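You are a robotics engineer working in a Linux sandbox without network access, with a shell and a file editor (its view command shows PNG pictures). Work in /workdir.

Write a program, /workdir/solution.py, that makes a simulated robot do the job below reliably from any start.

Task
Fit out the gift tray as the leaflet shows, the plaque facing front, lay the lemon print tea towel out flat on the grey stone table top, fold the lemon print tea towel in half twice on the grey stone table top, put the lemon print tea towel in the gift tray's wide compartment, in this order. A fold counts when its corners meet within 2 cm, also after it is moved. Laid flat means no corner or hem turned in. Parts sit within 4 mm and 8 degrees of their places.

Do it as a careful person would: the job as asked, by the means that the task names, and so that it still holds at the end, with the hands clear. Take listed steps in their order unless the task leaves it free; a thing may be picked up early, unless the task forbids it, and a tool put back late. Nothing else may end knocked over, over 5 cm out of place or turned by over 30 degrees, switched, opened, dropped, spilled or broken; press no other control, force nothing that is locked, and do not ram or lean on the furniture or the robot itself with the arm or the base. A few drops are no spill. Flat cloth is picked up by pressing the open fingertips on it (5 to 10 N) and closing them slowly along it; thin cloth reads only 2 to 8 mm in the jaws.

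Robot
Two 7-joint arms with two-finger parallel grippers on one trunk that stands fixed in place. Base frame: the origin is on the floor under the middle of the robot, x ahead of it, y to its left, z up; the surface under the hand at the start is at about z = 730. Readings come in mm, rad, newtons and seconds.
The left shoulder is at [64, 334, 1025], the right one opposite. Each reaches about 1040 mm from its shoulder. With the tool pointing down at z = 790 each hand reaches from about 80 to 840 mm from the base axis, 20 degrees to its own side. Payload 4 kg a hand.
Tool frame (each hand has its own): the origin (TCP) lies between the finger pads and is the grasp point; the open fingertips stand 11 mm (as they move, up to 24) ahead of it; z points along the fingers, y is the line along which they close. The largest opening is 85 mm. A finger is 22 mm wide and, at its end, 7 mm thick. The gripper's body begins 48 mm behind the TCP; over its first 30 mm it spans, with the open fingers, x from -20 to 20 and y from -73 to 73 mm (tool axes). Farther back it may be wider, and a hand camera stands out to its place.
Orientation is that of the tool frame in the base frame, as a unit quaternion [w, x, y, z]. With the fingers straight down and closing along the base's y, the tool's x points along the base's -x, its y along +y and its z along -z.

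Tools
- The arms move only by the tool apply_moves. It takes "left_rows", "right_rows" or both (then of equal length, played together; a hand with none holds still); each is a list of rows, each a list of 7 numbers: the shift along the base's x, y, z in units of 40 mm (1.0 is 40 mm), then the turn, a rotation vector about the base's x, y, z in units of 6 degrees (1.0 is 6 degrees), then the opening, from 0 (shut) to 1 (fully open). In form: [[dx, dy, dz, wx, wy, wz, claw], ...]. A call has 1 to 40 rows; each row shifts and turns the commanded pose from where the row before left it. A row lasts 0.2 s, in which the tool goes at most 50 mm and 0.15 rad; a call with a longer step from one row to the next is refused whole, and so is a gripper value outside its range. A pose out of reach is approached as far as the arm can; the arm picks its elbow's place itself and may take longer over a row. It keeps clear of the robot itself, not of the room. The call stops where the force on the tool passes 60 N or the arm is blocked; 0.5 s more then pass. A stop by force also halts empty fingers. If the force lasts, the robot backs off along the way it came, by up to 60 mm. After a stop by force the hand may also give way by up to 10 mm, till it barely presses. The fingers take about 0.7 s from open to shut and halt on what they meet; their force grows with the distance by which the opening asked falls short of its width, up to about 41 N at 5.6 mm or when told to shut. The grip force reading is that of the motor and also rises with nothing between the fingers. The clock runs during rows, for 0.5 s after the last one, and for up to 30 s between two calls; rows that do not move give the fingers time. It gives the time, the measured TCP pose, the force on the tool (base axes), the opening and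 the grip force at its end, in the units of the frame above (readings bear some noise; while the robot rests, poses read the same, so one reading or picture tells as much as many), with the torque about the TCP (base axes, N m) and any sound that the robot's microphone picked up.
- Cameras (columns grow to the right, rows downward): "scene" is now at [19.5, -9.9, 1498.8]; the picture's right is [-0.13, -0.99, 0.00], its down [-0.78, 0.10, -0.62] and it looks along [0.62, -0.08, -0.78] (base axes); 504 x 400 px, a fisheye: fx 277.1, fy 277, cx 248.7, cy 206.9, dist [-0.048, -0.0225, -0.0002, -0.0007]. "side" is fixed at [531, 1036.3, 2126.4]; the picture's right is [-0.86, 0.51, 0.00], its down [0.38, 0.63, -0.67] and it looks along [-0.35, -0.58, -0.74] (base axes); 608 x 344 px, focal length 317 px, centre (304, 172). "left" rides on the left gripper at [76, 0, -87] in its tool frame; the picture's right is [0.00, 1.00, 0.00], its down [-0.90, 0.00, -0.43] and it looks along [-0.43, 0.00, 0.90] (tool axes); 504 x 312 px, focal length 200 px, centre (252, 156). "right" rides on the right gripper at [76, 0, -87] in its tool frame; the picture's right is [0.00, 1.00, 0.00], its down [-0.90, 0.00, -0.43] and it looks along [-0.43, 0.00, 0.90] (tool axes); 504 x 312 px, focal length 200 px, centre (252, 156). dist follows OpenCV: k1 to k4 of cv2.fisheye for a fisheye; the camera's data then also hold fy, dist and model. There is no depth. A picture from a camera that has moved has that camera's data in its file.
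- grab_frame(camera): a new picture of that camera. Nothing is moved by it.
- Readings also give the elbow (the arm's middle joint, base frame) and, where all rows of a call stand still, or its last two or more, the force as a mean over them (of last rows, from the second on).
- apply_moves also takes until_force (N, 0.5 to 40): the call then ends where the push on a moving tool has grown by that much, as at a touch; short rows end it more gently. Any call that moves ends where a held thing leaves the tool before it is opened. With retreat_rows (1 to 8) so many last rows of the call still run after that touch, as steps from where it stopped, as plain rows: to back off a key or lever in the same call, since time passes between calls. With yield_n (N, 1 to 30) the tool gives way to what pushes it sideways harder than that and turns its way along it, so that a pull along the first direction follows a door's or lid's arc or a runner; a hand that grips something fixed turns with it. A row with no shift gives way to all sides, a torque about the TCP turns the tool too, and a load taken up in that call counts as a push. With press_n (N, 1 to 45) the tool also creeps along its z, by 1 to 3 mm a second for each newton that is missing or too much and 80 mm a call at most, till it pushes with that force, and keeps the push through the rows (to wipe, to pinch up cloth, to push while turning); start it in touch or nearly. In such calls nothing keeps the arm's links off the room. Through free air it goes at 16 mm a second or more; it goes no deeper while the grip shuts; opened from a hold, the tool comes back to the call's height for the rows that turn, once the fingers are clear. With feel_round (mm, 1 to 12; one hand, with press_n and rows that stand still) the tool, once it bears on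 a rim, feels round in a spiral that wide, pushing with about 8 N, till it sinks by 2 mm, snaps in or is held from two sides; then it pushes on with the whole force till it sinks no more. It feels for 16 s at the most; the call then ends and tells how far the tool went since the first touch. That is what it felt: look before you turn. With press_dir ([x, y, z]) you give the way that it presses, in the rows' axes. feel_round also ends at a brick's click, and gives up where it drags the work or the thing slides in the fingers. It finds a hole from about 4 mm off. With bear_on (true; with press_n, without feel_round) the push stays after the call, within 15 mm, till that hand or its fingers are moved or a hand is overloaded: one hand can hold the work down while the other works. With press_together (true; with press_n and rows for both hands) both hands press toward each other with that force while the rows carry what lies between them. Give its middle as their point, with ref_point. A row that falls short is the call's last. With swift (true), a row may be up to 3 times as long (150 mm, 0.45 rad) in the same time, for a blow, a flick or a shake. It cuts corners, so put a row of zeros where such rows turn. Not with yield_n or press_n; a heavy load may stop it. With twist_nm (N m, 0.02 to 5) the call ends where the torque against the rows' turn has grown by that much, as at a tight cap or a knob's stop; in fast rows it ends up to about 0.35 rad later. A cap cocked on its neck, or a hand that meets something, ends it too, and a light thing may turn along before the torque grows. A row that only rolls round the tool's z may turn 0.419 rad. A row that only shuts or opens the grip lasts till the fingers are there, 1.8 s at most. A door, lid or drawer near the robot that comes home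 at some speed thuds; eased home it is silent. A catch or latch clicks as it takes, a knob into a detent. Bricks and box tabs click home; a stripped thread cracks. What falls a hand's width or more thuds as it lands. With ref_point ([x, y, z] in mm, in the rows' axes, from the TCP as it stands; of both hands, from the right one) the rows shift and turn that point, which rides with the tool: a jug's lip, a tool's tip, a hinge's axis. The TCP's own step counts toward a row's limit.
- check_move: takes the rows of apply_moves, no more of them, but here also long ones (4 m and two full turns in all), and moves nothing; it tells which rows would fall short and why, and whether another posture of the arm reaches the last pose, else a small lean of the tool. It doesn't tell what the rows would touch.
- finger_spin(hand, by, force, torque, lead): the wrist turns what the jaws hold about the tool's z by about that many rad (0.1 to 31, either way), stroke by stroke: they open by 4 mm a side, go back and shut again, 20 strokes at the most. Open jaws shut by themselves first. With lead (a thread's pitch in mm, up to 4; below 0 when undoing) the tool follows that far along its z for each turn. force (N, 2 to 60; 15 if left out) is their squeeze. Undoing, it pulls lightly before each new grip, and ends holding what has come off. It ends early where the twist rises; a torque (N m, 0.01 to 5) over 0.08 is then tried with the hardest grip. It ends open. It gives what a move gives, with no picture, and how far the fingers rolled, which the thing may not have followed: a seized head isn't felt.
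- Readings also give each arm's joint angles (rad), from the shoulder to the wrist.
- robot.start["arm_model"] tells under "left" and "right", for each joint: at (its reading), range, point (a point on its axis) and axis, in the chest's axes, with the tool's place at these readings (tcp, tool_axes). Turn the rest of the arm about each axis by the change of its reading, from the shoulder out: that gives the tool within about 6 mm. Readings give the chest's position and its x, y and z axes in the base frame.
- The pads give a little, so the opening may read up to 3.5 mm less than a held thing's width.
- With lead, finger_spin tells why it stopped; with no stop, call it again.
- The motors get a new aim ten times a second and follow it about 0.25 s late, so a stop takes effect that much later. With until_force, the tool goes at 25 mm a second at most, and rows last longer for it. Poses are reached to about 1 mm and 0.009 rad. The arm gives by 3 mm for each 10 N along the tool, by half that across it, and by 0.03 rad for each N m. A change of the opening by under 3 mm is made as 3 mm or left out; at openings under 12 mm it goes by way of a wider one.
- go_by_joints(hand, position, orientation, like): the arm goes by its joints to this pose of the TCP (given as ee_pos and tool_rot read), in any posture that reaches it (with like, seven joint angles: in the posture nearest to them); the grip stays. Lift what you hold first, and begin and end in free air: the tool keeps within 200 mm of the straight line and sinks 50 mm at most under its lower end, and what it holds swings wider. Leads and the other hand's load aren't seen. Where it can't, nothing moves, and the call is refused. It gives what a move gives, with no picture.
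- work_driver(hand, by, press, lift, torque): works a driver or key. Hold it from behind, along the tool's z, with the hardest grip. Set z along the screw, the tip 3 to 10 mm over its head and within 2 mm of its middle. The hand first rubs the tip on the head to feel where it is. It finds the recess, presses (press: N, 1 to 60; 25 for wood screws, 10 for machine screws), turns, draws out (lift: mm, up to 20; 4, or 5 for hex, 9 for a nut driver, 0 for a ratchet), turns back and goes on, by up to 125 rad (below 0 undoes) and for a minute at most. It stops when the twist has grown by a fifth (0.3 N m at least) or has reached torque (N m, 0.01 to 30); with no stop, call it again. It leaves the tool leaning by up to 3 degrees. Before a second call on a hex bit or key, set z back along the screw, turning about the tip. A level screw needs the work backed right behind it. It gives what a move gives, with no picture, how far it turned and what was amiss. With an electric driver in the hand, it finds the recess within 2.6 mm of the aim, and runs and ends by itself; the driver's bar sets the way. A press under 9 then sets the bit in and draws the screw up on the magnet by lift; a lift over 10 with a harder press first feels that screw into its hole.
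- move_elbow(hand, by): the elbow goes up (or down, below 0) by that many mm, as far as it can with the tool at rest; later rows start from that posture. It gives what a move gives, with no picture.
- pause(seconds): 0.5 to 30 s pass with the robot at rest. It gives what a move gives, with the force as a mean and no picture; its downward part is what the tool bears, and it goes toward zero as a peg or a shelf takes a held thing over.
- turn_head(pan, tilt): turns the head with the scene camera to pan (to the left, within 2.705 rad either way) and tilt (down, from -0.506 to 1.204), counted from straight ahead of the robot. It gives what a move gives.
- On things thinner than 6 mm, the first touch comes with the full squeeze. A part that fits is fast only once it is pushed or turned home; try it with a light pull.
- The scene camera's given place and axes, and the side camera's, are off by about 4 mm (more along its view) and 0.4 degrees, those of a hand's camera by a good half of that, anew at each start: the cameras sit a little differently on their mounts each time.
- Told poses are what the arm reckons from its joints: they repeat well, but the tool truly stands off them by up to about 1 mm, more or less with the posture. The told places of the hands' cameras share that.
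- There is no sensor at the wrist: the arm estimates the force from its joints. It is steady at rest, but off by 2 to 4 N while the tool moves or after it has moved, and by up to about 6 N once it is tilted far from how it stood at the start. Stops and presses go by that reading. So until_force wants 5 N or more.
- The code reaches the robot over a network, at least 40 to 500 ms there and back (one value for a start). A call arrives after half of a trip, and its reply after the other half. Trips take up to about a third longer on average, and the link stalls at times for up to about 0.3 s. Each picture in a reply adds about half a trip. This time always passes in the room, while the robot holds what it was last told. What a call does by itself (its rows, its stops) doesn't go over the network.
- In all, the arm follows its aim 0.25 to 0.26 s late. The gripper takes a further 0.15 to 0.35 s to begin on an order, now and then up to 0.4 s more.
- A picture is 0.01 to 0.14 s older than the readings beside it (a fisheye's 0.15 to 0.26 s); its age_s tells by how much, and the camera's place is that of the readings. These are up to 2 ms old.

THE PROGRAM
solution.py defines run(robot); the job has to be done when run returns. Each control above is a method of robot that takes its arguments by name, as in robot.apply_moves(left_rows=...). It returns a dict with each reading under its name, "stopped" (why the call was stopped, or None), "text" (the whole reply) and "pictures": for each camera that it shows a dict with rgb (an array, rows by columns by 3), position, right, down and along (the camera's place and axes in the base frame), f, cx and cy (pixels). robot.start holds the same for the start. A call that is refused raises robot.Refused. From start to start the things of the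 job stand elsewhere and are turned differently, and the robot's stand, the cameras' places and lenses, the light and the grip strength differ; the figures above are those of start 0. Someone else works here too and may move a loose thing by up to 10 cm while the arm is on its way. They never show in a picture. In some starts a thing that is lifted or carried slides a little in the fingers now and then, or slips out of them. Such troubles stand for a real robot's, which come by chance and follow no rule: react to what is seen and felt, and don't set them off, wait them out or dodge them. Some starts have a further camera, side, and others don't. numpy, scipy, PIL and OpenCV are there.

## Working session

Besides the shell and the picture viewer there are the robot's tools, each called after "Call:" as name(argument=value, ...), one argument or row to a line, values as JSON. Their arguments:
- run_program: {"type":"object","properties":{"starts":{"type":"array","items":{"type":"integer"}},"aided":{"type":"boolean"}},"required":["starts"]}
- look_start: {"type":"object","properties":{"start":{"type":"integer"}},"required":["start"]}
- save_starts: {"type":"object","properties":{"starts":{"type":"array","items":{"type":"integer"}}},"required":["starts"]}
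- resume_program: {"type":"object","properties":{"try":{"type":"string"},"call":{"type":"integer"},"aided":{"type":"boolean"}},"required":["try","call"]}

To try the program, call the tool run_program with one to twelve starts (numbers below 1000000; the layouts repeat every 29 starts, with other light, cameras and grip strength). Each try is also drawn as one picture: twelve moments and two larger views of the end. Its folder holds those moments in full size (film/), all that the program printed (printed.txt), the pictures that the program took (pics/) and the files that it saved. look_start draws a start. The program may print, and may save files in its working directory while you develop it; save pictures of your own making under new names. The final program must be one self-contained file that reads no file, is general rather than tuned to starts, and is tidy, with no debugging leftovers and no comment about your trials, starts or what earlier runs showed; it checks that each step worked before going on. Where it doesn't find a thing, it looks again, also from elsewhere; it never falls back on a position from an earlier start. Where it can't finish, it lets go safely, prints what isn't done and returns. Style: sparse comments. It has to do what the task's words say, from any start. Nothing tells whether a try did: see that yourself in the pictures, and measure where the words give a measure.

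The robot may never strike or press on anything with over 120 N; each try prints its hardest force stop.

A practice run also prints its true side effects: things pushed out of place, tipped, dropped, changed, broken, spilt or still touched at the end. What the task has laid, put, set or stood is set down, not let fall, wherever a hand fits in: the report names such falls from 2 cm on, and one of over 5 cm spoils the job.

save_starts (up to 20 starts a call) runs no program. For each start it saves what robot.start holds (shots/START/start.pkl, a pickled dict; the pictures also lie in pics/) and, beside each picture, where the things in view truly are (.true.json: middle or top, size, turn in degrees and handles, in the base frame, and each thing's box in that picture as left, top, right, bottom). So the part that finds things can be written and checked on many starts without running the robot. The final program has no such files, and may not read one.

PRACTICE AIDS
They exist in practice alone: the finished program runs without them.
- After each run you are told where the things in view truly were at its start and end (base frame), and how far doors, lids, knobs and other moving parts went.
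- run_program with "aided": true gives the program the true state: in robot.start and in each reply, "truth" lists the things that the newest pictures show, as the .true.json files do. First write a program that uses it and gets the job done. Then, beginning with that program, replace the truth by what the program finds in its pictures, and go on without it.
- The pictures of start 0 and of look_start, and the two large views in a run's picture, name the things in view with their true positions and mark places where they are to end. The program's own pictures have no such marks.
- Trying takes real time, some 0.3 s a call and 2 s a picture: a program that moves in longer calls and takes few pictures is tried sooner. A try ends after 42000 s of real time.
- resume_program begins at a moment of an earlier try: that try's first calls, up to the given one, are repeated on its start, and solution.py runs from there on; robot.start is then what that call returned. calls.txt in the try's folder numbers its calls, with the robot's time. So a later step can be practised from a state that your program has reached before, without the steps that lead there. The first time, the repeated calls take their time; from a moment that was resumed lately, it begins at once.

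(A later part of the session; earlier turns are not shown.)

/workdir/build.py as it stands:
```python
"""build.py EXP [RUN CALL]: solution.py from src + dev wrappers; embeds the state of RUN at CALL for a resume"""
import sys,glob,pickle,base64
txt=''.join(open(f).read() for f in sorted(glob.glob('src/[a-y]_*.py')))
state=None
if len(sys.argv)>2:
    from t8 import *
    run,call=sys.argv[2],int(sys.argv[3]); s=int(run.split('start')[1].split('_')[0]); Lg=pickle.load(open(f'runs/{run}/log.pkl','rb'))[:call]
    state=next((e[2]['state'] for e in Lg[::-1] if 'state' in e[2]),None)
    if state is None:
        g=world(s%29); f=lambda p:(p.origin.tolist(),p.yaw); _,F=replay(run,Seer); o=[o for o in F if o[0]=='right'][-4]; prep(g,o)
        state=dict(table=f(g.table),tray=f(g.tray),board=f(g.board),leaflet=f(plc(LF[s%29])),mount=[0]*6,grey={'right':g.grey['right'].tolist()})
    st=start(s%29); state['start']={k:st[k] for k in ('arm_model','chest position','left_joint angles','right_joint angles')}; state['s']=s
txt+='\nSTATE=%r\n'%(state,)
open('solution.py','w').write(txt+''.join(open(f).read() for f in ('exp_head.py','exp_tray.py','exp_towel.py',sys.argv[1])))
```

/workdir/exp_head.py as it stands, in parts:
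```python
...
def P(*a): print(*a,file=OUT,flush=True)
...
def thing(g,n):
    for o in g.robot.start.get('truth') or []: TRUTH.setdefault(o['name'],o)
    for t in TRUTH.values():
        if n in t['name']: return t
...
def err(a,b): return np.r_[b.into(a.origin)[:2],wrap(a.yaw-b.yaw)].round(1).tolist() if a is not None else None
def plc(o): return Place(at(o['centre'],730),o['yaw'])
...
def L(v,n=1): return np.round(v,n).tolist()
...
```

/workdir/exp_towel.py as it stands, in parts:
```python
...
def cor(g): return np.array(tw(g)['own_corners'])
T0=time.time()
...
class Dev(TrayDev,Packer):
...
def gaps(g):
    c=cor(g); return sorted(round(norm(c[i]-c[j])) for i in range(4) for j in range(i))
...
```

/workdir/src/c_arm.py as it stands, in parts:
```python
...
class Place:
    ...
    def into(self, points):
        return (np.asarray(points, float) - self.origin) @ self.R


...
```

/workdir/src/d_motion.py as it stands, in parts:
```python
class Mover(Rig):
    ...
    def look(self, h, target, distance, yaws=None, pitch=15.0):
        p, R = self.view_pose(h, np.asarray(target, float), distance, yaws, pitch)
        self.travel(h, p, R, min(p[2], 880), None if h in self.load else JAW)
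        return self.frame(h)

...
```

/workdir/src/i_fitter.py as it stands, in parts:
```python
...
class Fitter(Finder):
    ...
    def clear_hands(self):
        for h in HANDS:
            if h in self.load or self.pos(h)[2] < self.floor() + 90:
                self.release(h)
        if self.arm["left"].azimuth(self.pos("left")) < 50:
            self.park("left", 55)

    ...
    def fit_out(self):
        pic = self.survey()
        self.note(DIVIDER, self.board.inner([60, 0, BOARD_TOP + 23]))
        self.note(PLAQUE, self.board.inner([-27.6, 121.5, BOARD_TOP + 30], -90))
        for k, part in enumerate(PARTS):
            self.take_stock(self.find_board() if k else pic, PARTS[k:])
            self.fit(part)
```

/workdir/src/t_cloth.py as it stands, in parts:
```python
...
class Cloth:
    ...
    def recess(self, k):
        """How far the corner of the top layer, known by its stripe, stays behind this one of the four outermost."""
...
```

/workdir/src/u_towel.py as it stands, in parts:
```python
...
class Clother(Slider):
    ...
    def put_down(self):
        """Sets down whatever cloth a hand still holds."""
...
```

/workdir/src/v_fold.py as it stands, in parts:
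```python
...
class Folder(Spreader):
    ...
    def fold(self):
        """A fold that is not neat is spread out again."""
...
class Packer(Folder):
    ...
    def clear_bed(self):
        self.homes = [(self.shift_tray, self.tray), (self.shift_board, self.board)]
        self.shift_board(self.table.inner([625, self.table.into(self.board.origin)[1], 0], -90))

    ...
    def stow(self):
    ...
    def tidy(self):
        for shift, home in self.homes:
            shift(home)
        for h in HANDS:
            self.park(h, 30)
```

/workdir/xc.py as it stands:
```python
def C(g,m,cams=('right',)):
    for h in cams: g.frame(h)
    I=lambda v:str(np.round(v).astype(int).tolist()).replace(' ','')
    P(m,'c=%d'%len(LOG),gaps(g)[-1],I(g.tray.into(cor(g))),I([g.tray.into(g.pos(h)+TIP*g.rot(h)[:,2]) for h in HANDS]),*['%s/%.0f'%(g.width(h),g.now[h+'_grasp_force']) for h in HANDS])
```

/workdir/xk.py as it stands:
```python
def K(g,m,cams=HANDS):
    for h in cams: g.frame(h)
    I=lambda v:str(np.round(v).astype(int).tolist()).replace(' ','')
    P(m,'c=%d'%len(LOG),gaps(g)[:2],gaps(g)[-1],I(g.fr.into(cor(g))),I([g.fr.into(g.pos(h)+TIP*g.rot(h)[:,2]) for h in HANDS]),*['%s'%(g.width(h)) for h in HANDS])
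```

```bash
cd /workdir && cat src/t_cloth.py
```

```text
LONG, SHORT = 450.0, 314.0
STITCH, STRIPE, INSET, FLAP = 3.0, 16.0, 17.0, 53.0


def left_of(d):
    return np.cross(UP, d)


def unburnt(pic):
    """The picture with what is too bright for the camera counted as very bright."""
    colour = pic["colour"].copy()
    burnt = pic["rgb"][..., :2].min(-1) >= 249
    colour[burnt] *= np.maximum(1.35 / colour[burnt, :1], 1)
    return dict(pic, colour=colour)


def cloth_mask(colour, usable, step):
    """The towel and its stripe. Where glare takes the cream away, cloth is what is lighter than the table nearby."""
    light, yellow, red = tints(colour, 0.7)
    cream = opened((yellow > 0.13) & (red < 0.045) & (light > 0.3) & usable, 1)
    lemon = opened((yellow > 0.45) & (red < 0.03 + 0.08 * yellow) & usable, 1)
    bare = (usable & ~near(cream | (yellow < -0.16), 35 / step) & (light > 0.6)).astype(np.float32)
    ground = cv2.GaussianBlur(colour[..., 0] * bare, (0, 0), 25 / step) + 1e-4
    ground /= cv2.GaussianBlur(bare, (0, 0), 25 / step) + 1e-4
    bright = (colour[..., 0] > 1.13 * np.maximum(ground, 1)) & usable
    around = cv2.morphologyEx(colour[..., 0], cv2.MORPH_CLOSE, disc(9 / step))
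    stripe = (yellow < 0.03) & (colour[..., 0] < 0.72 * around) & closed(cream | bright, 9 / step)
    stripe |= (yellow < -0.2) & usable & near(cream | bright, 7 / step)
    glare = bright & (near(stripe, 11 / step) | near(lemon, 24 / step))
    parts = [b for b in blobs(closed(cream | stripe | lemon | glare, 2)) if (b & lemon).sum() > 300 / step ** 2]
    if not parts:
        raise Trouble("the towel is not in view")
    mask = opened(ndimage.binary_fill_holes(parts[0]), 2)
    return mask, stripe & mask


def outline_of(sheet, mask):
    """Evenly spaced points round a mask, with the mask to their left."""
    rim = max(cv2.findContours(mask.astype(np.uint8), cv2.RETR_EXTERNAL, cv2.CHAIN_APPROX_NONE)[0], key=len)
    line = sheet.point(ndimage.gaussian_filter1d(rim[:, 0, ::-1].astype(float), 1.5, axis=0, mode="wrap"))
    if np.cross(line, np.roll(line, -1, 0))[:, 2].sum() < 0:
        line = line[::-1]
    line = np.vstack([line, line[:1]])
    arc = np.r_[0, np.cumsum(np.linalg.norm(np.diff(line, axis=0), axis=1))]
    return np.stack([np.interp(np.arange(0, arc[-1], STITCH), arc, line[:, i]) for i in range(3)], 1)


class Nook:
    """A point of the outline with the ways onward and back from it; true for a corner of the towel itself."""

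    def __init__(self, index, tip, onward, back, true):
        self.index, self.tip, self.onward, self.back, self.true = index, tip, onward, back, true
        self.inward = unit(onward + back + 0.2 * left_of(onward - back))


class Line:
    """Two points to hang the towel from, left and right as seen toward its nearer end, with the flap between them and that end."""

    def __init__(self, left, right, flap, cost):
        self.ends, self.flap, self.cost = (left, right), flap, cost
        wide = norm(left - right) > SHORT + 10
        self.width, self.length = (LONG, SHORT) if wide else (SHORT, LONG)


class Cloth:
    """The towel as it shows from above: its outline, where that is a hem with its blue stripe, and its corners."""

    def __init__(self, sheet, colour, seen, allowed):
        self.sheet, self.colour, self.seen = sheet, colour, seen
        self.mask, self.stripe = cloth_mask(colour, seen & allowed, sheet.step)
        self.area = self.mask.sum() * sheet.step ** 2
        self.middle = sheet.points[self.mask].mean(0)
        self.depth = cv2.distanceTransform(self.mask.astype(np.uint8), cv2.DIST_L2, 5) * sheet.step
        self.outline = outline_of(sheet, self.mask)
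        way = unit(self.shifted(4) - self.shifted(-4))
        inside = self.outline + np.arange(5, 22, 1.5)[:, None, None] * left_of(way)
        striped = sheet.sample(self.stripe, inside).max(0) > 0.4
        self.hemmed = ndimage.uniform_filter1d(striped.astype(float), 11, mode="wrap") > 0.55
        a, b = unit(self.outline - self.shifted(-13)), unit(self.shifted(13) - self.outline)
        self.bend = np.degrees(np.arctan2(np.cross(a, b)[:, 2], (a * b).sum(1)))
        peaks = (self.bend > 52) & (self.bend == ndimage.maximum_filter1d(self.bend, 41, mode="wrap"))
        self.tips = [self.nook_at(k) for k in np.flatnonzero(peaks)]
        self.corners = [nook for nook in self.tips if nook.true]

    def shifted(self, count):
        return np.roll(self.outline, -count, 0)

    def nook_at(self, k):
        n, runs = len(self.outline), (np.arange(3, 24), -np.arange(3, 24))
        ways = [unit(self.outline[(k + run[15:]) % n].mean(0) - self.outline[(k + run[:5]) % n].mean(0)) for run in runs]
        true = min(self.hemmed[(k + run) % n].mean() for run in runs) > 0.7
        return Nook(k, self.outline[k], *ways, bool(true))

    def hem_lines(self):
        """For each end of the towel, the line nearest to it that joins two straight hems, if there is one."""
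        spots = np.flatnonzero(ndimage.minimum_filter1d(self.hemmed, 19, mode="wrap") & (abs(self.bend) < 16))
        if not len(spots):
            return
        points, ways = self.outline[spots], unit(self.shifted(10) - self.shifted(-10))[spots]
        along, across = (np.einsum("knx,kx->kn", self.outline - points[:, None], axis) for axis in (ways, left_of(ways)))
        ahead, behind = ((sense * along * (across < 45)).max(1) for sense in (1, -1))
        chords, forward = points - points[:, None], unit(ways[:, None] - ways)
        skew = abs((unit(chords) * forward).sum(-1))
        fits = (ways @ ways.T < -0.85) & ((chords * left_of(forward)).sum(-1) > 220) & (skew < 0.2)
        fits &= (np.minimum(ahead[:, None], behind) >= FLAP) & (np.maximum(ahead[:, None], behind) < 0.36 * (ahead + behind))
        while fits.any():
            i, j = np.unravel_index(np.where(fits, ahead[:, None] + behind + 100 * skew, np.inf).argmin(), fits.shape)
            end = np.roll(self.hemmed, -spots[i])[:(spots[j] - spots[i]) % len(self.outline)]
            sharp = sum(norm(corner.tip - points[k]) < 80 and self.blunt(corner) < 10 for corner in self.corners for k in (i, j))
            flap = max(ahead[i], behind[j])
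            yield Line(*(points[k] + INSET * left_of(ways[k]) for k in (j, i)), flap, flap / 20 - 2 * sharp - 3 * end.mean())
            fits &= forward @ forward[i, j] < 0.7

    def tip_lines(self, opening):
        """Lines between two outermost points; good ones are long, have little cloth ahead and hems behind them."""
        n, run = len(self.outline), np.arange(5, 40)
        for j, i in {tuple(int(np.argmax(self.outline @ direction(yaw + off))) for off in (50, -50)) for yaw in range(0, 360, 15)}:
            left, right = self.outline[[j, i]]
            forward = left_of(unit(right - left))
            worth = min(norm(left - right), SHORT) - max(norm(left - right) - LONG, 0) * 3 - 2 * ((self.outline - left) @ forward).max()
            worth += 90 * (self.hemmed[(j + run) % n].mean() + self.hemmed[i - run].mean())
            worth += 60 * sum(norm(corner.tip - tip) < 25 for corner in self.corners for tip in (left, right))
            yield Line(*(self.room_for(tip, forward, opening) for tip in (left, right)), 0, 20 - worth / 40)

    def room_for(self, tip, way, opening):
        """The point nearest to a tip at which both open fingertips stand on the cloth."""
        grid = np.stack(np.meshgrid(np.arange(-90, 91, 2.0), np.arange(-90, 91, 2.0), [0.0]), -1).reshape(-1, 3)
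        feet = np.array([s * (opening / 2 + 6) * way + t * 9 * left_of(way) for s in (-1, 1) for t in (-1, 1)])
        depth = self.sheet.sample(self.depth, tip + grid[:, None] + feet).min(1)
        return tip + grid[np.argmin(np.linalg.norm(grid, axis=1) + 1000 * (depth < 2))]

    def box(self):
        """The least rectangle round the outline: its frame, with y the axis nearer to the base's y, and its size."""
        middle, size, angle = cv2.minAreaRect(self.outline[:, :2].astype(np.float32))
        quarters = int(round(angle / 90))
        return Place(at(middle, self.middle[2]), angle - 90 * quarters), np.roll(size, quarters)

    def quad(self):
        """The four outermost points: near right, far right, far left, near left."""
        flat = self.box()[0].into(self.outline)
        return self.outline[np.argmax(flat[:, :2] @ np.array([[-1, 1, 1, -1], [-1, -1, 1, 1]]), 0)]

    def squared(self):
        """The same corners, taken where the sides next to them would meet."""
        quad, corners = self.quad(), []
        for corner, before, after in zip(quad, np.roll(quad, 1, 0), np.roll(quad, -1, 0)):
            ways = unit([before - corner, after - corner])
            normals = np.array([left_of(way) for way in ways])[:, :2]
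            points = np.array([self.rim(corner + 32 * way, inward)[:2] for way, inward in zip(ways, ways[::-1])])
            corners.append(at(np.linalg.pinv(normals) @ (normals * points).sum(1), corner[2]))
        return np.array(corners)

    def rim(self, point, inward):
        """Where the line through a point close to the outline crosses it."""
        line = self.outline - point
        close = (abs(line @ left_of(inward)) < 9) & (abs(line @ inward) < 60)
        return point + inward * (np.median(line[close] @ inward) if close.any() else 0)

    def across(self, a, b, inset):
        """On the line through two points close to the outline, the two that lie this far within it."""
        return np.array([self.rim(p, unit(q - p)) + inset * unit(q - p) for p, q in ((a, b), (b, a))])

    def recess(self, k):
        """How far the corner of the top layer, known by its stripe, stays behind this one of the four outermost."""
        corner, after, _, before = np.roll(self.squared(), -k, 0)
        ways, depths, offsets = unit([before - corner, after - corner]), np.arange(5, 62.0), []
        for way, inward in zip(ways, ways[::-1]):
            share = self.sheet.sample(self.stripe, corner + depths[:, None, None] * inward + np.arange(36, 68.0)[:, None] * way).mean(1)
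            offsets.append(max(depths[share > 0.45], default=np.inf) - STRIPE)
        return np.array(offsets)

    def blunt(self, corner):
        """How far a corner stays behind the point where its two hems would meet."""
        n = len(self.outline)
        a, b = (self.outline[(corner.index + run) % n].mean(0) for run in (np.arange(8, 24), -np.arange(8, 24)))
        normals = np.array([left_of(corner.onward), left_of(corner.back)])[:, :2]
        meet = np.linalg.lstsq(normals, [normals[0] @ a[:2], normals[1] @ b[:2]], rcond=None)[0]
        return float((corner.tip[:2] - meet) @ corner.inward[:2])

    def is_open(self):
        return len(self.corners) == 4 and self.hemmed.mean() > 0.9 and self.area > 0.6 * LONG * SHORT

    def gathers(self):
        """For an open towel: by how much its most gathered side is short, and two points between which to pull that out."""
        tips = np.array([corner.tip - self.blunt(corner) * corner.inward for corner in self.corners])
        sides = np.linalg.norm(np.roll(tips, -1, 0) - tips, axis=1)
        short = np.maximum(np.roll([LONG, SHORT] * 2, int(sides[1::2].sum() > sides[::2].sum())) - sides, 1)
        k = short.argmax()
        a, b, c, d = np.roll(tips, -k, 0)
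        share = max(short[k - 2] / (short[k] + short[k - 2]), 0.1)
        return short[k], self.across(a + share * (d - a), b + share * (c - b), 10)

    def is_oblong(self, size, slack):
        corners = self.squared()
        sides = np.linalg.norm(np.roll(corners, -1, 0) - corners, axis=1)
        return abs(sides - np.tile(size, 2)).max() < slack and abs(self.area / self.box()[1].prod() - 1) < 0.14

    def lies_flat(self, slack=9.0):
        return self.is_open() and self.hemmed.mean() > 0.98 and max(map(self.blunt, self.corners)) < 10 and self.gathers()[0] < slack
```

```bash
cd /workdir && cat > x7b.py <<'EOF'
class Y(X):
    limit=5000
    def squeeze(s,*a): s.fr=s.pack; K(s,'before',()); super().squeeze(*a); K(s,'shut',('left',))
    def swivel(s,c):
        P('recess',[L(c.recess(k),0) for k in range(4)]); super().swivel(c); s.stowing=1
    stowing=0
    def trace(s,*a):
        if s.stowing: Dev.trace(s,*a); K(s,'traced',('left',))
        else: super().trace(*a)
    def carry(s,w,*a,**k):
        if not s.stowing: return super().carry(w,*a,**k)
        r=Dev.carry(s,w,*a,**k)
        if len(w)==2: C(s,'carried',('left',))
        return r
    def lift_in(s,f):
        t=s.tray; super().lift_in(f); P('   tray',err(t,plc(thing(s,'wooden gift'))),err(s.tray,t))
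@guarded
def run(robot):
    g=Y(robot)
    try: g.fit_out()
    except Trouble as e: P('TRAY FAILED',e); g.clear_hands()
    P('DONE t',g.now['time'],'real %.0f'%(time.time()-T0)); P('TOWEL')
    try:
        g.clear_bed(); g.towel=1; g.fold(); g.stow()
    except (Trouble,Late) as e:
        P('FAILED',repr(e)); g.put_down()
    g.tidy(); g.look('right',g.tray.origin,360); P('HOME r=%.0f'%(time.time()-T0),gaps(g),L(g.tray.into(cor(g)),0))
EOF
cat xx.py xc.py xk.py x7b.py > x7.py && python3 build.py x7.py && python3 -c "import solution" && grep -n "def look" -A12 src/*.py | head -30
```

```text
src/d_motion.py:143:    def look(self, h, target, distance, yaws=None, pitch=15.0):
src/d_motion.py-144-        p, R = self.view_pose(h, np.asarray(target, float), distance, yaws, pitch)
src/d_motion.py-145-        self.travel(h, p, R, min(p[2], 880), None if h in self.load else JAW)
src/d_motion.py-146-        return self.frame(h)
src/d_motion.py-147-
src/d_motion.py-148-    def park(self, h, wide=20):
src/d_motion.py-149-        arm = self.arm[h]
src/d_motion.py-150-        u, v, z = self.table.into(at(arm.shoulder + 420 * direction(wide if h == "left" else -wide), 1080))
src/d_motion.py-151-        p = self.table.out([u, max(v, -440), z])
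src/d_motion.py-152-        self.travel(h, p, tool(arm.azimuth(p)), 880)
```

Call:
run_program(
  starts=[145,146,147,148,149,150,151,152,153,154,155,156],
  aided=true,
)

```text
start 145: the program ran to its end; ended at 2230 s after 852 calls; force stops 0; side effects: none; picture: runs/070_start145/film.png
truly, at the start (base frame, mm): wooden gift tray middle [465.0, -780.0, 748.0], turned 173.0 degrees; tray divider middle [443.0, -98.0, 761.0], turned -68.0 degrees; blue gift cup middle [286.0, -14.0, 764.0], turned 73.0 degrees; yellow gift cup middle [380.0, 7.0, 764.0], turned 30.0 degrees; green gift cup middle [416.0, 103.0, 749.0], turned -119.0 degrees; citrus candle middle [472.0, 3.0, 764.0], turned 39.0 degrees; gift plaque middle [522.0, 30.0, 768.0], turned -68.0 degrees; lemon print tea towel middle [443.0, -405.0, 748.0], its own corners [[508.0, -369.0, 731.0], [385.0, -299.0, 731.0], [418.0, -552.0, 731.0], [574.0, -447.0, 731.0]], 32% lying open; grey stone table top top [634.0, -362.0, 730.0], turned 91.0 degrees; gift tray's wide compartment top [511.0, -786.0, 736.0], turned 173.0 degrees; cup board middle [420.0, -42.0, 740.0], turned -68.0 degrees
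truly, at the end (base frame, mm): wooden gift tray middle [463.0, -788.0, 748.0], turned 178.0 degrees; tray divider middle [408.0, -787.0, 759.0], turned 179.0 degrees; blue gift cup middle [364.0, -687.0, 764.0], turned -41.0 degrees; yellow gift cup middle [363.0, -745.0, 764.0], turned -100.0 degrees; green gift cup middle [361.0, -803.0, 764.0], turned -126.0 degrees; citrus candle middle [360.0, -862.0, 765.0], turned -49.0 degrees; gift plaque middle [359.0, -902.0, 768.0], turned 178.0 degrees; lemon print tea towel middle [501.0, -781.0, 750.0], its own corners [[595.0, -732.0, 737.0], [574.0, -682.0, 738.0], [597.0, -702.0, 740.0], [590.0, -687.0, 746.0]], 24% lying open; grey stone table top top [634.0, -362.0, 730.0], turned 91.0 degrees; gift tray's wide compartment top [509.0, -789.0, 736.0], turned 178.0 degrees; terracotta tile middle [414.0, 469.0, 734.0], turned -89.0 degrees; folded blue t-shirt middle [608.0, 462.0, 781.0], turned -89.0 degrees; folded blue t-shirt middle [609.0, 457.0, 761.0], turned -88.0 degrees; folded blue t-shirt middle [607.0, 463.0, 740.0], turned -90.0 degrees

start 146: the program ran to its end; ended at 770 s after 398 calls; force stops 0; side effects: none; picture: runs/070_start146/film.png
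truly, at the start (base frame, mm): wooden gift tray middle [509.0, -490.0, 748.0], turned 166.0 degrees; tray divider middle [460.0, 176.0, 761.0], turned -71.0 degrees; blue gift cup middle [479.0, 233.0, 764.0], turned 126.0 degrees; yellow gift cup middle [493.0, 328.0, 764.0], turned -86.0 degrees; green gift cup middle [313.0, 215.0, 764.0], turned -147.0 degrees; citrus candle middle [374.0, 284.0, 764.0], turned -24.0 degrees; gift plaque middle [546.0, 300.0, 768.0], turned -71.0 degrees; lemon print tea towel middle [486.0, -84.0, 749.0], its own corners [[571.0, -56.0, 731.0], [427.0, 23.0, 731.0], [437.0, -220.0, 731.0], [622.0, -195.0, 732.0]], 34% lying open; grey stone table top top [637.0, -68.0, 730.0], turned 93.0 degrees; gift tray's wide compartment top [554.0, -501.0, 736.0], turned 166.0 degrees; cup board middle [440.0, 233.0, 740.0], turned -71.0 degrees
truly, at the end (base frame, mm): wooden gift tray middle [509.0, -490.0, 748.0], turned 166.0 degrees; tray divider middle [456.0, -478.0, 759.0], turned 166.0 degrees; blue gift cup middle [434.0, -371.0, 764.0], turned 68.0 degrees; yellow gift cup middle [421.0, -427.0, 764.0], turned 108.0 degrees; green gift cup middle [407.0, -484.0, 764.0], turned 64.0 degrees; citrus candle middle [393.0, -539.0, 765.0], turned -112.0 degrees; gift plaque middle [384.0, -579.0, 768.0], turned 167.0 degrees; lemon print tea towel middle [532.0, -195.0, 744.0], its own corners [[556.0, -359.0, 735.0], [372.0, -110.0, 763.0], [475.0, -52.0, 731.0], [513.0, -138.0, 763.0]], 30% lying open; grey stone table top top [637.0, -68.0, 730.0], turned 93.0 degrees; gift tray's wide compartment top [554.0, -501.0, 736.0], turned 166.0 degrees

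start 147: the program ran to its end; ended at 1834 s after 804 calls; force stops 0; side effects: none; picture: runs/070_start147/film.png
truly, at the start (base frame, mm): wooden gift tray middle [389.0, -768.0, 748.0], turned -135.0 degrees; tray divider middle [394.0, -104.0, 761.0], turned -88.0 degrees; blue gift cup middle [383.0, 12.0, 764.0], turned 44.0 degrees; yellow gift cup middle [449.0, 90.0, 749.0], turned -6.0 degrees; green gift cup middle [276.0, -43.0, 764.0], turned 106.0 degrees; citrus candle middle [266.0, 20.0, 764.0], turned 86.0 degrees; gift plaque middle [513.0, -12.0, 768.0], turned -88.0 degrees; lemon print tea towel middle [326.0, -365.0, 749.0], its own corners [[411.0, -352.0, 731.0], [287.0, -250.0, 731.0], [251.0, -497.0, 731.0], [450.0, -412.0, 732.0]], 31% lying open; grey stone table top top [584.0, -386.0, 730.0], turned 86.0 degrees; gift tray's wide compartment top [422.0, -735.0, 736.0], turned -135.0 degrees; cup board middle [392.0, -44.0, 740.0], turned -88.0 degrees; gift tray leaflet middle [817.0, -640.0, 863.0], turned -93.0 degrees
truly, at the end (base frame, mm): wooden gift tray middle [390.0, -768.0, 748.0], turned -134.0 degrees; tray divider middle [353.0, -808.0, 759.0], turned -134.0 degrees; blue gift cup middle [249.0, -773.0, 764.0], turned -28.0 degrees; yellow gift cup middle [292.0, -813.0, 764.0], turned -20.0 degrees; green gift cup middle [334.0, -853.0, 764.0], turned -9.0 degrees; citrus candle middle [376.0, -893.0, 765.0], turned -21.0 degrees; gift plaque middle [402.0, -918.0, 768.0], turned -134.0 degrees; lemon print tea towel middle [423.0, -737.0, 743.0], its own corners [[415.0, -604.0, 738.0], [393.0, -609.0, 737.0], [416.0, -611.0, 741.0], [416.0, -611.0, 740.0]], 26% lying open;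 grey stone table top top [584.0, -386.0, 730.0], turned 86.0 degrees; gift tray's wide compartment top [422.0, -735.0, 736.0], turned -134.0 degrees; cup board middle [426.0, -59.0, 740.0], turned -96.0 degrees; terracotta tile middle [434.0, 460.0, 734.0], turned -94.0 degrees; folded blue t-shirt middle [627.0, 437.0, 781.0], turned -94.0 degrees; folded blue t-shirt middle [628.0, 432.0, 761.0], turned -93.0 degrees; folded blue t-shirt middle [626.0, 438.0, 740.0], turned -95.0 degrees

start 148: the program ran to its end; ended at 372 s after 168 calls; force stops 0; side effects: none; picture: runs/070_start148/film.png
truly, at the start (base frame, mm): wooden gift tray middle [456.0, -607.0, 748.0], turned -91.0 degrees; tray divider middle [401.0, 90.0, 761.0], turned -85.0 degrees; blue gift cup middle [314.0, 125.0, 764.0], turned 125.0 degrees; yellow gift cup middle [397.0, 170.0, 764.0], turned 170.0 degrees; green gift cup middle [316.0, 201.0, 764.0], turned 10.0 degrees; citrus candle middle [467.0, 200.0, 764.0], turned -147.0 degrees; gift plaque middle [514.0, 189.0, 768.0], turned -85.0 degrees; lemon print tea towel middle [406.0, -251.0, 749.0], its own corners [[484.0, -201.0, 731.0], [350.0, -149.0, 731.0], [387.0, -391.0, 731.0], [544.0, -302.0, 731.0]], 30% lying open; grey stone table top top [636.0, -174.0, 730.0], turned 95.0 degrees; gift tray's wide compartment top [457.0, -561.0, 736.0], turned -91.0 degrees; cup board middle [395.0, 150.0, 740.0], turned -85.0 degrees; gift tray leaflet middle [850.0, -500.0, 863.0], turned -74.0 degrees
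truly, at the end (base frame, mm): wooden gift tray middle [456.0, -607.0, 748.0], turned -90.0 degrees; tray divider middle [456.0, -662.0, 759.0], turned -90.0 degrees; blue gift cup middle [314.0, 125.0, 764.0], turned 125.0 degrees; yellow gift cup middle [397.0, 170.0, 764.0], turned 170.0 degrees; green gift cup middle [316.0, 201.0, 764.0], turned 10.0 degrees; citrus candle middle [459.0, 114.0, 764.0], turned -147.0 degrees; gift plaque middle [571.0, -709.0, 768.0], turned -90.0 degrees; lemon print tea towel middle [406.0, -251.0, 749.0], its own corners [[484.0, -201.0, 731.0], [350.0, -149.0, 731.0], [387.0, -391.0, 731.0], [544.0, -302.0, 731.0]], 30% lying open; grey stone table top top [636.0, -174.0, 730.0], turned 95.0 degrees; gift tray's wide compartment top [457.0, -561.0, 736.0], turned -90.0 degrees; folded blue t-shirt middle [546.0, 646.0, 781.0], turned -85.0 degrees; folded blue t-shirt middle [547.0, 641.0, 761.0], turned -83.0 degrees; terracotta tile middle [351.0, 637.0, 734.0], turned -85.0 degrees; folded blue t-shirt middle [545.0, 647.0, 740.0], turned -86.0 degrees

start 149: the program ran to its end; ended at 1928 s after 741 calls; force stops 0; side effects: none; picture: runs/070_start149/film.png
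truly, at the start (base frame, mm): wooden gift tray middle [434.0, -818.0, 748.0], turned -79.0 degrees; tray divider middle [381.0, -124.0, 761.0], turned -86.0 degrees; blue gift cup middle [287.0, -85.0, 764.0], turned 152.0 degrees; yellow gift cup middle [375.0, -9.0, 764.0], turned -86.0 degrees; green gift cup middle [359.0, -83.0, 764.0], turned -13.0 degrees; citrus candle middle [440.0, -36.0, 764.0], turned 73.0 degrees; gift plaque middle [496.0, -27.0, 768.0], turned -86.0 degrees; lemon print tea towel middle [402.0, -366.0, 748.0], its own corners [[497.0, -335.0, 731.0], [353.0, -253.0, 731.0], [379.0, -492.0, 731.0], [528.0, -391.0, 737.0]], 33% lying open; grey stone table top top [620.0, -394.0, 730.0], turned 94.0 degrees; gift tray's wide compartment top [425.0, -773.0, 736.0], turned -79.0 degrees; cup board middle [377.0, -64.0, 740.0], turned -86.0 degrees; gift tray leaflet middle [805.0, -650.0, 863.0], turned -71.0 degrees
truly, at the end (base frame, mm): wooden gift tray middle [433.0, -818.0, 748.0], turned -79.0 degrees; tray divider middle [443.0, -872.0, 759.0], turned 101.0 degrees; blue gift cup middle [356.0, -935.0, 764.0], turned -167.0 degrees; yellow gift cup middle [413.0, -925.0, 764.0], turned 75.0 degrees; green gift cup middle [470.0, -914.0, 764.0], turned -63.0 degrees; citrus candle middle [526.0, -903.0, 765.0], turned 39.0 degrees; gift plaque middle [565.0, -895.0, 768.0], turned -79.0 degrees; lemon print tea towel middle [372.0, 47.0, 754.0], its own corners [[386.0, -6.0, 731.0], [443.0, 33.0, 756.0], [386.0, 67.0, 731.0], [353.0, 72.0, 731.0]], 15% lying open; grey stone table top top [620.0, -394.0, 730.0], turned 94.0 degrees; gift tray's wide compartment top [425.0, -773.0, 736.0], turned -79.0 degrees; folded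 blue t-shirt middle [553.0, 428.0, 781.0], turned -86.0 degrees; folded blue t-shirt middle [554.0, 423.0, 761.0], turned -85.0 degrees; folded blue t-shirt middle [552.0, 429.0, 740.0], turned -88.0 degrees; terracotta tile middle [359.0, 425.0, 734.0], turned -86.0 degrees

start 150: the program ran to its end; ended at 1898 s after 764 calls; force stops 0; side effects: gt towel on the floor; picture: runs/070_start150/film.png
truly, at the start (base frame, mm): wooden gift tray middle [465.0, -684.0, 748.0], turned -99.0 degrees; tray divider middle [360.0, -27.0, 761.0], turned -110.0 degrees; blue gift cup middle [261.0, 62.0, 764.0], turned 110.0 degrees; yellow gift cup middle [401.0, 81.0, 764.0], turned -110.0 degrees; green gift cup middle [338.0, 116.0, 764.0], turned -124.0 degrees; citrus candle middle [427.0, 1.0, 764.0], turned -89.0 degrees; gift plaque middle [504.0, 15.0, 768.0], turned -110.0 degrees; lemon print tea towel middle [415.0, -247.0, 749.0], its own corners [[516.0, -219.0, 731.0], [368.0, -140.0, 731.0], [369.0, -377.0, 731.0], [537.0, -264.0, 733.0]], 28% lying open; grey stone table top top [611.0, -296.0, 730.0], turned 92.0 degrees; gift tray's wide compartment top [472.0, -639.0, 736.0], turned -99.0 degrees; cup board middle [380.0, 30.0, 740.0], turned -110.0 degrees; gift tray leaflet middle [859.0, -514.0, 863.0], turned -76.0 degrees
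truly, at the end (base frame, mm): wooden gift tray middle [464.0, -684.0, 748.0], turned -99.0 degrees; tray divider middle [456.0, -738.0, 759.0], turned -98.0 degrees; blue gift cup middle [352.0, -769.0, 764.0], turned 71.0 degrees; yellow gift cup middle [410.0, -778.0, 764.0], turned -162.0 degrees; green gift cup middle [467.0, -786.0, 764.0], turned 168.0 degrees; citrus candle middle [525.0, -795.0, 765.0], turned -125.0 degrees; gift plaque middle [564.0, -801.0, 768.0], turned -98.0 degrees; lemon print tea towel middle [220.0, -159.0, 41.0], its own corners [[211.0, -295.0, 1.0], [253.0, -157.0, 1.0], [227.0, -275.0, 18.0], [286.0, -203.0, 1.0]], 15% lying open; grey stone table top top [611.0, -296.0, 730.0], turned 92.0 degrees; gift tray's wide compartment top [471.0, -639.0, 736.0], turned -99.0 degrees; folded blue t-shirt middle [561.0, 527.0, 781.0], turned -87.0 degrees; folded blue t-shirt middle [562.0, 522.0, 761.0], turned -86.0 degrees; terracotta tile middle [367.0, 528.0, 734.0], turned -88.0 degrees; folded blue t-shirt middle [560.0, 528.0, 740.0], turned -89.0 degrees

start 151: the program ran to its end; ended at 2140 s after 913 calls; force stops 0; side effects: none; picture: runs/070_start151/film.png
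truly, at the start (base frame, mm): wooden gift tray middle [484.0, -496.0, 748.0], turned -77.0 degrees; tray divider middle [415.0, 179.0, 761.0], turned -91.0 degrees; blue gift cup middle [308.0, 246.0, 764.0], turned -123.0 degrees; yellow gift cup middle [436.0, 292.0, 764.0], turned -12.0 degrees; green gift cup middle [348.0, 322.0, 764.0], turned 38.0 degrees; citrus candle middle [486.0, 221.0, 764.0], turned 81.0 degrees; gift plaque middle [539.0, 264.0, 768.0], turned -91.0 degrees; lemon print tea towel middle [403.0, -143.0, 747.0], its own corners [[495.0, -118.0, 731.0], [357.0, -33.0, 731.0], [356.0, -269.0, 731.0], [539.0, -195.0, 731.0]], 30% lying open; grey stone table top top [631.0, -101.0, 730.0], turned 91.0 degrees; gift tray's wide compartment top [474.0, -451.0, 736.0], turned -77.0 degrees; cup board middle [417.0, 239.0, 740.0], turned -91.0 degrees; gift tray leaflet middle [839.0, -359.0, 863.0], turned -85.0 degrees
truly, at the end (base frame, mm): wooden gift tray middle [484.0, -496.0, 748.0], turned -77.0 degrees; tray divider middle [496.0, -550.0, 759.0], turned -77.0 degrees; blue gift cup middle [411.0, -616.0, 764.0], turned -146.0 degrees; yellow gift cup middle [467.0, -604.0, 764.0], turned -121.0 degrees; green gift cup middle [524.0, -591.0, 764.0], turned -54.0 degrees; citrus candle middle [582.0, -578.0, 765.0], turned -108.0 degrees; gift plaque middle [619.0, -569.0, 768.0], turned -77.0 degrees; lemon print tea towel middle [452.0, 87.0, 738.0], its own corners [[348.0, 98.0, 738.0], [350.0, 102.0, 747.0], [350.0, 110.0, 758.0], [377.0, 171.0, 739.0]], 22% lying open; grey stone table top top [631.0, -101.0, 730.0], turned 91.0 degrees; gift tray's wide compartment top [474.0, -451.0, 736.0], turned -77.0 degrees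; folded blue t-shirt middle [605.0, 723.0, 781.0], turned -89.0 degrees; terracotta tile middle [410.0, 730.0, 734.0], turned -89.0 degrees; folded blue t-shirt middle [605.0, 718.0, 761.0], turned -88.0 degrees; folded blue t-shirt middle [603.0, 725.0, 740.0], turned -90.0 degrees

start 152: the program ran to its end; ended at 968 s after 435 calls; force stops 0; side effects: gt towel on the floor; picture: runs/070_start152/film.png
truly, at the start (base frame, mm): wooden gift tray middle [403.0, -730.0, 748.0], turned -7.0 degrees; tray divider middle [412.0, -18.0, 761.0], turned -85.0 degrees; blue gift cup middle [358.0, 23.0, 764.0], turned 141.0 degrees; yellow gift cup middle [416.0, 167.0, 749.0], turned -135.0 degrees; green gift cup middle [287.0, 165.0, 749.0], turned -33.0 degrees; citrus candle middle [484.0, 26.0, 764.0], turned -4.0 degrees; gift plaque middle [526.0, 79.0, 768.0], turned -85.0 degrees; lemon print tea towel middle [341.0, -320.0, 751.0], its own corners [[431.0, -318.0, 731.0], [328.0, -194.0, 731.0], [274.0, -433.0, 731.0], [440.0, -325.0, 749.0]], 28% lying open; grey stone table top top [597.0, -311.0, 730.0], turned 85.0 degrees; gift tray's wide compartment top [357.0, -724.0, 736.0], turned -7.0 degrees; folded blue t-shirt middle [649.0, 512.0, 781.0], turned -94.0 degrees; terracotta tile middle [456.0, 537.0, 734.0], turned -95.0 degrees; folded blue t-shirt middle [649.0, 507.0, 761.0], turned -93.0 degrees; folded blue t-shirt middle [648.0, 513.0, 740.0], turned -96.0 degrees; gift tray leaflet middle [801.0, -682.0, 863.0], turned -107.0 degrees
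truly, at the end (base frame, mm): wooden gift tray middle [404.0, -731.0, 748.0], turned -8.0 degrees; tray divider middle [459.0, -738.0, 759.0], turned -8.0 degrees; blue gift cup middle [490.0, -842.0, 764.0], turned -156.0 degrees; yellow gift cup middle [498.0, -785.0, 764.0], turned -133.0 degrees; green gift cup middle [507.0, -728.0, 764.0], turned 70.0 degrees; citrus candle middle [516.0, -671.0, 765.0], turned 70.0 degrees; gift plaque middle [521.0, -631.0, 768.0], turned -8.0 degrees; lemon print tea towel middle [209.0, 29.0, 59.0], its own corners [[206.0, -73.0, 59.0], [228.0, -58.0, 57.0], [209.0, 24.0, 49.0], [169.0, 22.0, 47.0]], 19% lying open; grey stone table top top [597.0, -311.0, 730.0], turned 85.0 degrees; gift tray's wide compartment top [359.0, -724.0, 736.0], turned -8.0 degrees; terracotta tile middle [456.0, 537.0, 734.0], turned -95.0 degrees; folded blue t-shirt middle [649.0, 512.0, 781.0], turned -94.0 degrees; folded blue t-shirt middle [649.0, 507.0, 761.0], turned -93.0 degrees; folded blue t-shirt middle [648.0, 513.0, 740.0], turned -96.0 degrees

start 153: the program ran to its end; ended at 1082 s after 448 calls; force stops 0; side effects: none; picture: runs/070_start153/film.png
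truly, at the start (base frame, mm): wooden gift tray middle [508.0, -489.0, 748.0], turned -85.0 degrees; tray divider middle [437.0, 225.0, 761.0], turned -87.0 degrees; blue gift cup middle [381.0, 287.0, 764.0], turned -87.0 degrees; yellow gift cup middle [433.0, 340.0, 764.0], turned -87.0 degrees; green gift cup middle [362.0, 355.0, 764.0], turned -169.0 degrees; citrus candle middle [491.0, 320.0, 764.0], turned -92.0 degrees; gift plaque middle [554.0, 319.0, 768.0], turned -87.0 degrees; lemon print tea towel middle [445.0, -79.0, 749.0], its own corners [[531.0, -48.0, 731.0], [384.0, 27.0, 731.0], [411.0, -221.0, 731.0], [568.0, -87.0, 736.0]], 30% lying open; grey stone table top top [663.0, -63.0, 730.0], turned 92.0 degrees; gift tray's wide compartment top [504.0, -444.0, 736.0], turned -85.0 degrees; cup board middle [433.0, 285.0, 740.0], turned -87.0 degrees
truly, at the end (base frame, mm): wooden gift tray middle [508.0, -490.0, 748.0], turned -85.0 degrees; tray divider middle [513.0, -544.0, 759.0], turned -85.0 degrees; blue gift cup middle [397.0, 285.0, 764.0], turned -87.0 degrees; yellow gift cup middle [449.0, 339.0, 764.0], turned -87.0 degrees; green gift cup middle [377.0, 355.0, 764.0], turned -169.0 degrees; citrus candle middle [506.0, 320.0, 764.0], turned -92.0 degrees; gift plaque middle [539.0, -505.0, 738.0], turned 1.0 degrees; lemon print tea towel middle [510.0, -443.0, 743.0], its own corners [[409.0, -377.0, 742.0], [410.0, -365.0, 741.0], [400.0, -368.0, 738.0], [399.0, -375.0, 737.0]], 25% lying open; grey stone table top top [663.0, -63.0, 730.0], turned 92.0 degrees; gift tray's wide compartment top [504.0, -444.0, 736.0], turned -85.0 degrees; terracotta tile middle [430.0, 764.0, 734.0], turned -88.0 degrees; folded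 blue t-shirt middle [624.0, 761.0, 781.0], turned -88.0 degrees; cup board middle [449.0, 285.0, 740.0], turned -87.0 degrees; folded blue t-shirt middle [625.0, 756.0, 761.0], turned -87.0 degrees

start 154: the program ran to its end; ended at 220 s after 104 calls; force stops 0; side effects: none; picture: runs/070_start154/film.png
truly, at the start (base frame, mm): wooden gift tray middle [415.0, -481.0, 748.0], turned -166.0 degrees; tray divider middle [395.0, 186.0, 761.0], turned -83.0 degrees; blue gift cup middle [342.0, 221.0, 764.0], turned 178.0 degrees; yellow gift cup middle [337.0, 317.0, 764.0], turned -11.0 degrees; green gift cup middle [413.0, 383.0, 749.0], turned -165.0 degrees; citrus candle middle [456.0, 274.0, 764.0], turned 80.0 degrees; gift plaque middle [504.0, 290.0, 768.0], turned -83.0 degrees; lemon print tea towel middle [351.0, -58.0, 746.0], its own corners [[438.0, -23.0, 731.0], [299.0, 53.0, 731.0], [316.0, -184.0, 731.0], [505.0, -161.0, 732.0]], 36% lying open; grey stone table top top [592.0, -65.0, 730.0], turned 90.0 degrees; gift tray's wide compartment top [459.0, -471.0, 736.0], turned -166.0 degrees; cup board middle [387.0, 246.0, 740.0], turned -83.0 degrees
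truly, at the end (base frame, mm): wooden gift tray middle [415.0, -482.0, 748.0], turned -166.0 degrees; tray divider middle [361.0, -494.0, 759.0], turned -166.0 degrees; blue gift cup middle [366.0, 185.0, 757.0], turned -157.0 degrees; yellow gift cup middle [337.0, 317.0, 764.0], turned -11.0 degrees; green gift cup middle [413.0, 383.0, 749.0], turned -165.0 degrees; citrus candle middle [456.0, 274.0, 764.0], turned 80.0 degrees; gift plaque middle [476.0, 287.0, 774.0], turned -80.0 degrees; lemon print tea towel middle [350.0, -58.0, 746.0], its own corners [[437.0, -22.0, 731.0], [299.0, 53.0, 731.0], [316.0, -184.0, 731.0], [505.0, -161.0, 732.0]], 36% lying open; grey stone table top top [592.0, -65.0, 730.0], turned 90.0 degrees; gift tray's wide compartment top [460.0, -471.0, 736.0], turned -166.0 degrees; cup board middle [387.0, 246.0, 740.0], turned -83.0 degrees; terracotta tile middle [383.0, 768.0, 734.0], turned -90.0 degrees; folded blue t-shirt middle [578.0, 759.0, 781.0], turned -90.0 degrees; folded blue t-shirt middle [578.0, 754.0, 761.0], turned -89.0 degrees; folded blue t-shirt middle [577.0, 760.0, 740.0], turned -91.0 degrees

start 155: the program ran to its end; ended at 956 s after 433 calls; force stops 0; side effects: gt towel is still touched; picture: runs/070_start155/film.png
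truly, at the start (base frame, mm): wooden gift tray middle [459.0, -477.0, 748.0], turned 179.0 degrees; tray divider middle [400.0, 211.0, 761.0], turned -83.0 degrees; blue gift cup middle [390.0, 269.0, 764.0], turned -74.0 degrees; yellow gift cup middle [362.0, 402.0, 749.0], turned 7.0 degrees; green gift cup middle [303.0, 304.0, 764.0], turned -88.0 degrees; citrus candle middle [429.0, 359.0, 764.0], turned 63.0 degrees; gift plaque middle [510.0, 314.0, 768.0], turned -83.0 degrees; lemon print tea towel middle [386.0, 33.0, 749.0], its own corners [[471.0, 43.0, 731.0], [355.0, 152.0, 731.0], [351.0, -97.0, 731.0], [495.0, 32.0, 732.0]], 29% lying open; grey stone table top top [596.0, -42.0, 730.0], turned 92.0 degrees; gift tray's wide compartment top [505.0, -478.0, 736.0], turned 179.0 degrees; cup board middle [392.0, 270.0, 740.0], turned -83.0 degrees; gift tray leaflet middle [878.0, -308.0, 863.0], turned -91.0 degrees
truly, at the end (base frame, mm): wooden gift tray middle [459.0, -477.0, 748.0], turned 179.0 degrees; tray divider middle [404.0, -476.0, 759.0], turned 179.0 degrees; blue gift cup middle [360.0, -378.0, 764.0], turned 15.0 degrees; yellow gift cup middle [359.0, -436.0, 764.0], turned 44.0 degrees; green gift cup middle [358.0, -494.0, 764.0], turned -163.0 degrees; citrus candle middle [357.0, -552.0, 765.0], turned -87.0 degrees; gift plaque middle [357.0, -591.0, 768.0], turned 179.0 degrees; lemon print tea towel middle [386.0, -51.0, 740.0], its own corners [[333.0, -109.0, 731.0], [421.0, 49.0, 731.0], [404.0, 124.0, 740.0], [391.0, -202.0, 737.0]], 34% lying open; grey stone table top top [596.0, -42.0, 730.0], turned 92.0 degrees; gift tray's wide compartment top [505.0, -478.0, 736.0], turned 179.0 degrees; folded blue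 t-shirt middle [559.0, 782.0, 781.0], turned -88.0 degrees; folded blue t-shirt middle [560.0, 777.0, 761.0], turned -87.0 degrees; terracotta tile middle [364.0, 786.0, 734.0], turned -88.0 degrees; folded blue t-shirt middle [558.0, 783.0, 740.0], turned -90.0 degrees

start 156: the program ran to its end; ended at 1342 s after 537 calls; force stops 0; side effects: none; picture: runs/070_start156/film.png
truly, at the start (base frame, mm): wooden gift tray middle [388.0, -876.0, 748.0], turned -94.0 degrees; tray divider middle [441.0, -171.0, 761.0], turned -84.0 degrees; blue gift cup middle [416.0, -123.0, 764.0], turned 23.0 degrees; yellow gift cup middle [263.0, -44.0, 756.0], turned -165.0 degrees; green gift cup middle [367.0, -42.0, 764.0], turned -115.0 degrees; citrus candle middle [306.0, -117.0, 764.0], turned 162.0 degrees; gift plaque middle [554.0, -71.0, 768.0], turned -84.0 degrees; lemon print tea towel middle [332.0, -526.0, 748.0], its own corners [[411.0, -506.0, 731.0], [301.0, -406.0, 731.0], [295.0, -654.0, 731.0], [440.0, -551.0, 731.0]], 28% lying open; grey stone table top top [582.0, -498.0, 730.0], turned 85.0 degrees; gift tray's wide compartment top [391.0, -830.0, 736.0], turned -94.0 degrees; cup board middle [435.0, -111.0, 740.0], turned -84.0 degrees
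truly, at the end (base frame, mm): wooden gift tray middle [388.0, -875.0, 748.0], turned -94.0 degrees; tray divider middle [384.0, -930.0, 759.0], turned -94.0 degrees; blue gift cup middle [284.0, -969.0, 764.0], turned -175.0 degrees; yellow gift cup middle [341.0, -973.0, 764.0], turned -3.0 degrees; green gift cup middle [399.0, -977.0, 764.0], turned -175.0 degrees; citrus candle middle [458.0, -981.0, 765.0], turned -2.0 degrees; gift plaque middle [497.0, -983.0, 768.0], turned -93.0 degrees; lemon print tea towel middle [380.0, -137.0, 732.0], its own corners [[256.0, -350.0, 735.0], [283.0, 74.0, 731.0], [532.0, 82.0, 731.0], [491.0, -367.0, 739.0]], 76% lying open; grey stone table top top [582.0, -498.0, 730.0], turned 85.0 degrees; gift tray's wide compartment top [391.0, -829.0, 736.0], turned -94.0 degrees; folded blue t-shirt middle [637.0, 324.0, 781.0], turned -95.0 degrees; folded blue t-shirt middle [637.0, 319.0, 761.0], turned -93.0 degrees; folded blue t-shirt middle [636.0, 326.0, 740.0], turned -96.0 degrees; terracotta tile middle [444.0, 350.0, 734.0], turned -95.0 degrees
```

```bash
cd /workdir; for s in 145 146 147 148 149 150 151 152 153 154 155 156; do echo "== $s"; grep -n "DONE\|FAILED\|TROUBLE\|Error" runs/070_start$s/out.txt | cut -c1-150; tail -4 runs/070_start$s/out.txt | cut -c1-170; done
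```

```text
== 145
27:DONE t 381.5 real 449
  File "solution.py", line 1534, in shift_tray
    raise Trouble("the tray does not slide to its place")
<run_path>.Trouble: the tray does not slide to its place

== 146
28:DONE t 332.2 real 442
84:FAILED Trouble('the folds do not come out neat')
  File "solution.py", line 478, in travel
    raise Trouble(f"the {h} hand does not get to {np.round(p)}")
<run_path>.Trouble: the left hand does not get to [746. 180. 797.]

== 147
15:    TROUBLE green cup is not where it was c96 [70.0, 324.0, 99.0] 63.2
31:DONE t 353.6 real 445
  File "solution.py", line 128, in play
    raise Slipped("a thing slips out of the fingers")
<run_path>.Slipped: a thing slips out of the fingers

== 148
11:    TROUBLE candle is not where it was c84 [256.0, 385.0, 87.0] 61.1
13:    TROUBLE candle cannot be reached c94 [283.0, 220.0, 119.0] 85.3
15:    TROUBLE candle cannot be reached c102 [283.0, 221.0, 119.0] 85.3
17:    TROUBLE candle cannot be reached c110 [283.0, 222.0, 120.0] 85.3
19:    TROUBLE candle cannot be reached c118 [282.0, 222.0, 121.0] 85.3
21:    TROUBLE candle cannot be reached c126 [283.0, 222.0, 121.0] 85.3
23:    TROUBLE candle cannot be reached c134 [283.0, 222.0, 122.0] 85.3
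25:    TROUBLE candle cannot be reached c142 [283.0, 223.0, 122.0] 85.3
27:    TROUBLE candle cannot be reached c150 [283.0, 223.0, 122.0] 85.3
29:    TROUBLE candle cannot be reached c158 [282.0, 223.0, 123.0] 85.3
30:TRAY FAILED the candle is not in its place
31:DONE t 353.8 real 438
33:FAILED Trouble('the board cannot be reached')
TOWEL
FAILED Trouble('the board cannot be reached')
   put_down Trouble: the board cannot be reached
HOME r=457 [117, 144, 180, 213, 245, 247] [[-408.0, 25.0, 1.0], [-458.0, -110.0, 1.0], [-217.0, -71.0, 1.0], [-307.0, 85.0, 1.0]]
== 149
26:DONE t 343.0 real 439
151:FAILED Late()
  File "solution.py", line 478, in travel
    raise Trouble(f"the {h} hand does not get to {np.round(p)}")
<run_path>.Trouble: the right hand does not get to [ 379. -796. 1029.]

== 150
11:    TROUBLE candle is not where it was c76 [227.0, 308.0, 87.0] 61.2
29:DONE t 364.4 real 415
153:FAILED Late()
FAILED Late()
   put_down Late
   slid board seen [1.3, -5.0, 0.4] 439 -23 F 3 
HOME r=5155 [31, 57, 95, 119, 122, 144] [[-351.0, -305.0, -729.0], [-493.0, -283.0, -729.0], [-373.0, -292.0, -712.0], [-452.0, -244.0, -729.0]]
== 151
27:DONE t 382.8 real 475
203:FAILED Trouble('the corners of the fold do not meet')
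FAILED Trouble('the corners of the fold do not meet')
   put_down Trouble: the corners of the fold do not meet
   slid board seen [1.5, -1.0, 0.2] 425 -3 F 3 
HOME r=6000 [10, 14, 23, 69, 75, 79] [[-611.0, -0.0, 8.0], [-614.0, 2.0, 17.0], [-622.0, 4.0, 28.0], [-675.0, 44.0, 9.0]]
== 152
29:DONE t 338.0 real 448
81:FAILED Trouble('the corners of the fold do not meet')
   put_down Trouble: the corners of the fold do not meet
   slid tray seen [2.4, -1.2, -0.3] 312 83 F 4 
   slid board seen [10.9, -3.2, -0.4] 441 9 F 5 
HOME r=2477 [27, 40, 85, 98, 100, 103] [[-293.0, 622.0, -671.0], [-274.0, 640.0, -673.0], [-305.0, 719.0, -681.0], [-344.0, 711.0, -683.0]]
== 153
8:    TROUBLE ing slips out of the fingers c74 [228.0, -375.0, 95.0] 0.0
19:TRAY FAILED the plaque is not to be seen
20:DONE t 363.1 real 436
TRAY True [7, 11, 11, 12, 13, 15] [[-122.0, -88.0, 12.0], [-134.0, -85.0, 11.0], [-132.0, -96.0, 8.0], [-125.0, -97.0, 7.0]] 39.0 moved [0.0, 0.0, 0.0] c=419
   slid board seen [7.0, -15.9, -0.6] 439 0 F 4 
   slid board seen [6.5, -12.9, -0.7] 224 0 F 4 
HOME r=2781 [7, 11, 11, 12, 13, 15] [[-122.0, -88.0, 12.0], [-134.0, -85.0, 11.0], [-132.0, -96.0, 8.0], [-125.0, -97.0, 7.0]]
== 154
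9:    TROUBLE right wrist cannot be turned back c72 [300.0, 361.0, 199.0] 3.8
Refused: 483.9241671139058 is not a number from -400 to 400

== 155
27:DONE t 409.4 real 502
81:KeyError: 'left'
    if s.pack and len(ways['left'])!=6 or s.pack and abs(s.pack.yaw)>45: snaps(s,'carried',HANDS[2-len(ways):])
                      ~~~~^^^^^^^^
KeyError: 'left'

== 156
27:DONE t 383.8 real 523
109:FAILED Trouble('the folds do not come out neat')
  File "solution.py", line 478, in travel
    raise Trouble(f"the {h} hand does not get to {np.round(p)}")
<run_path>.Trouble: the right hand does not get to [ 290. -857. 1029.]
```

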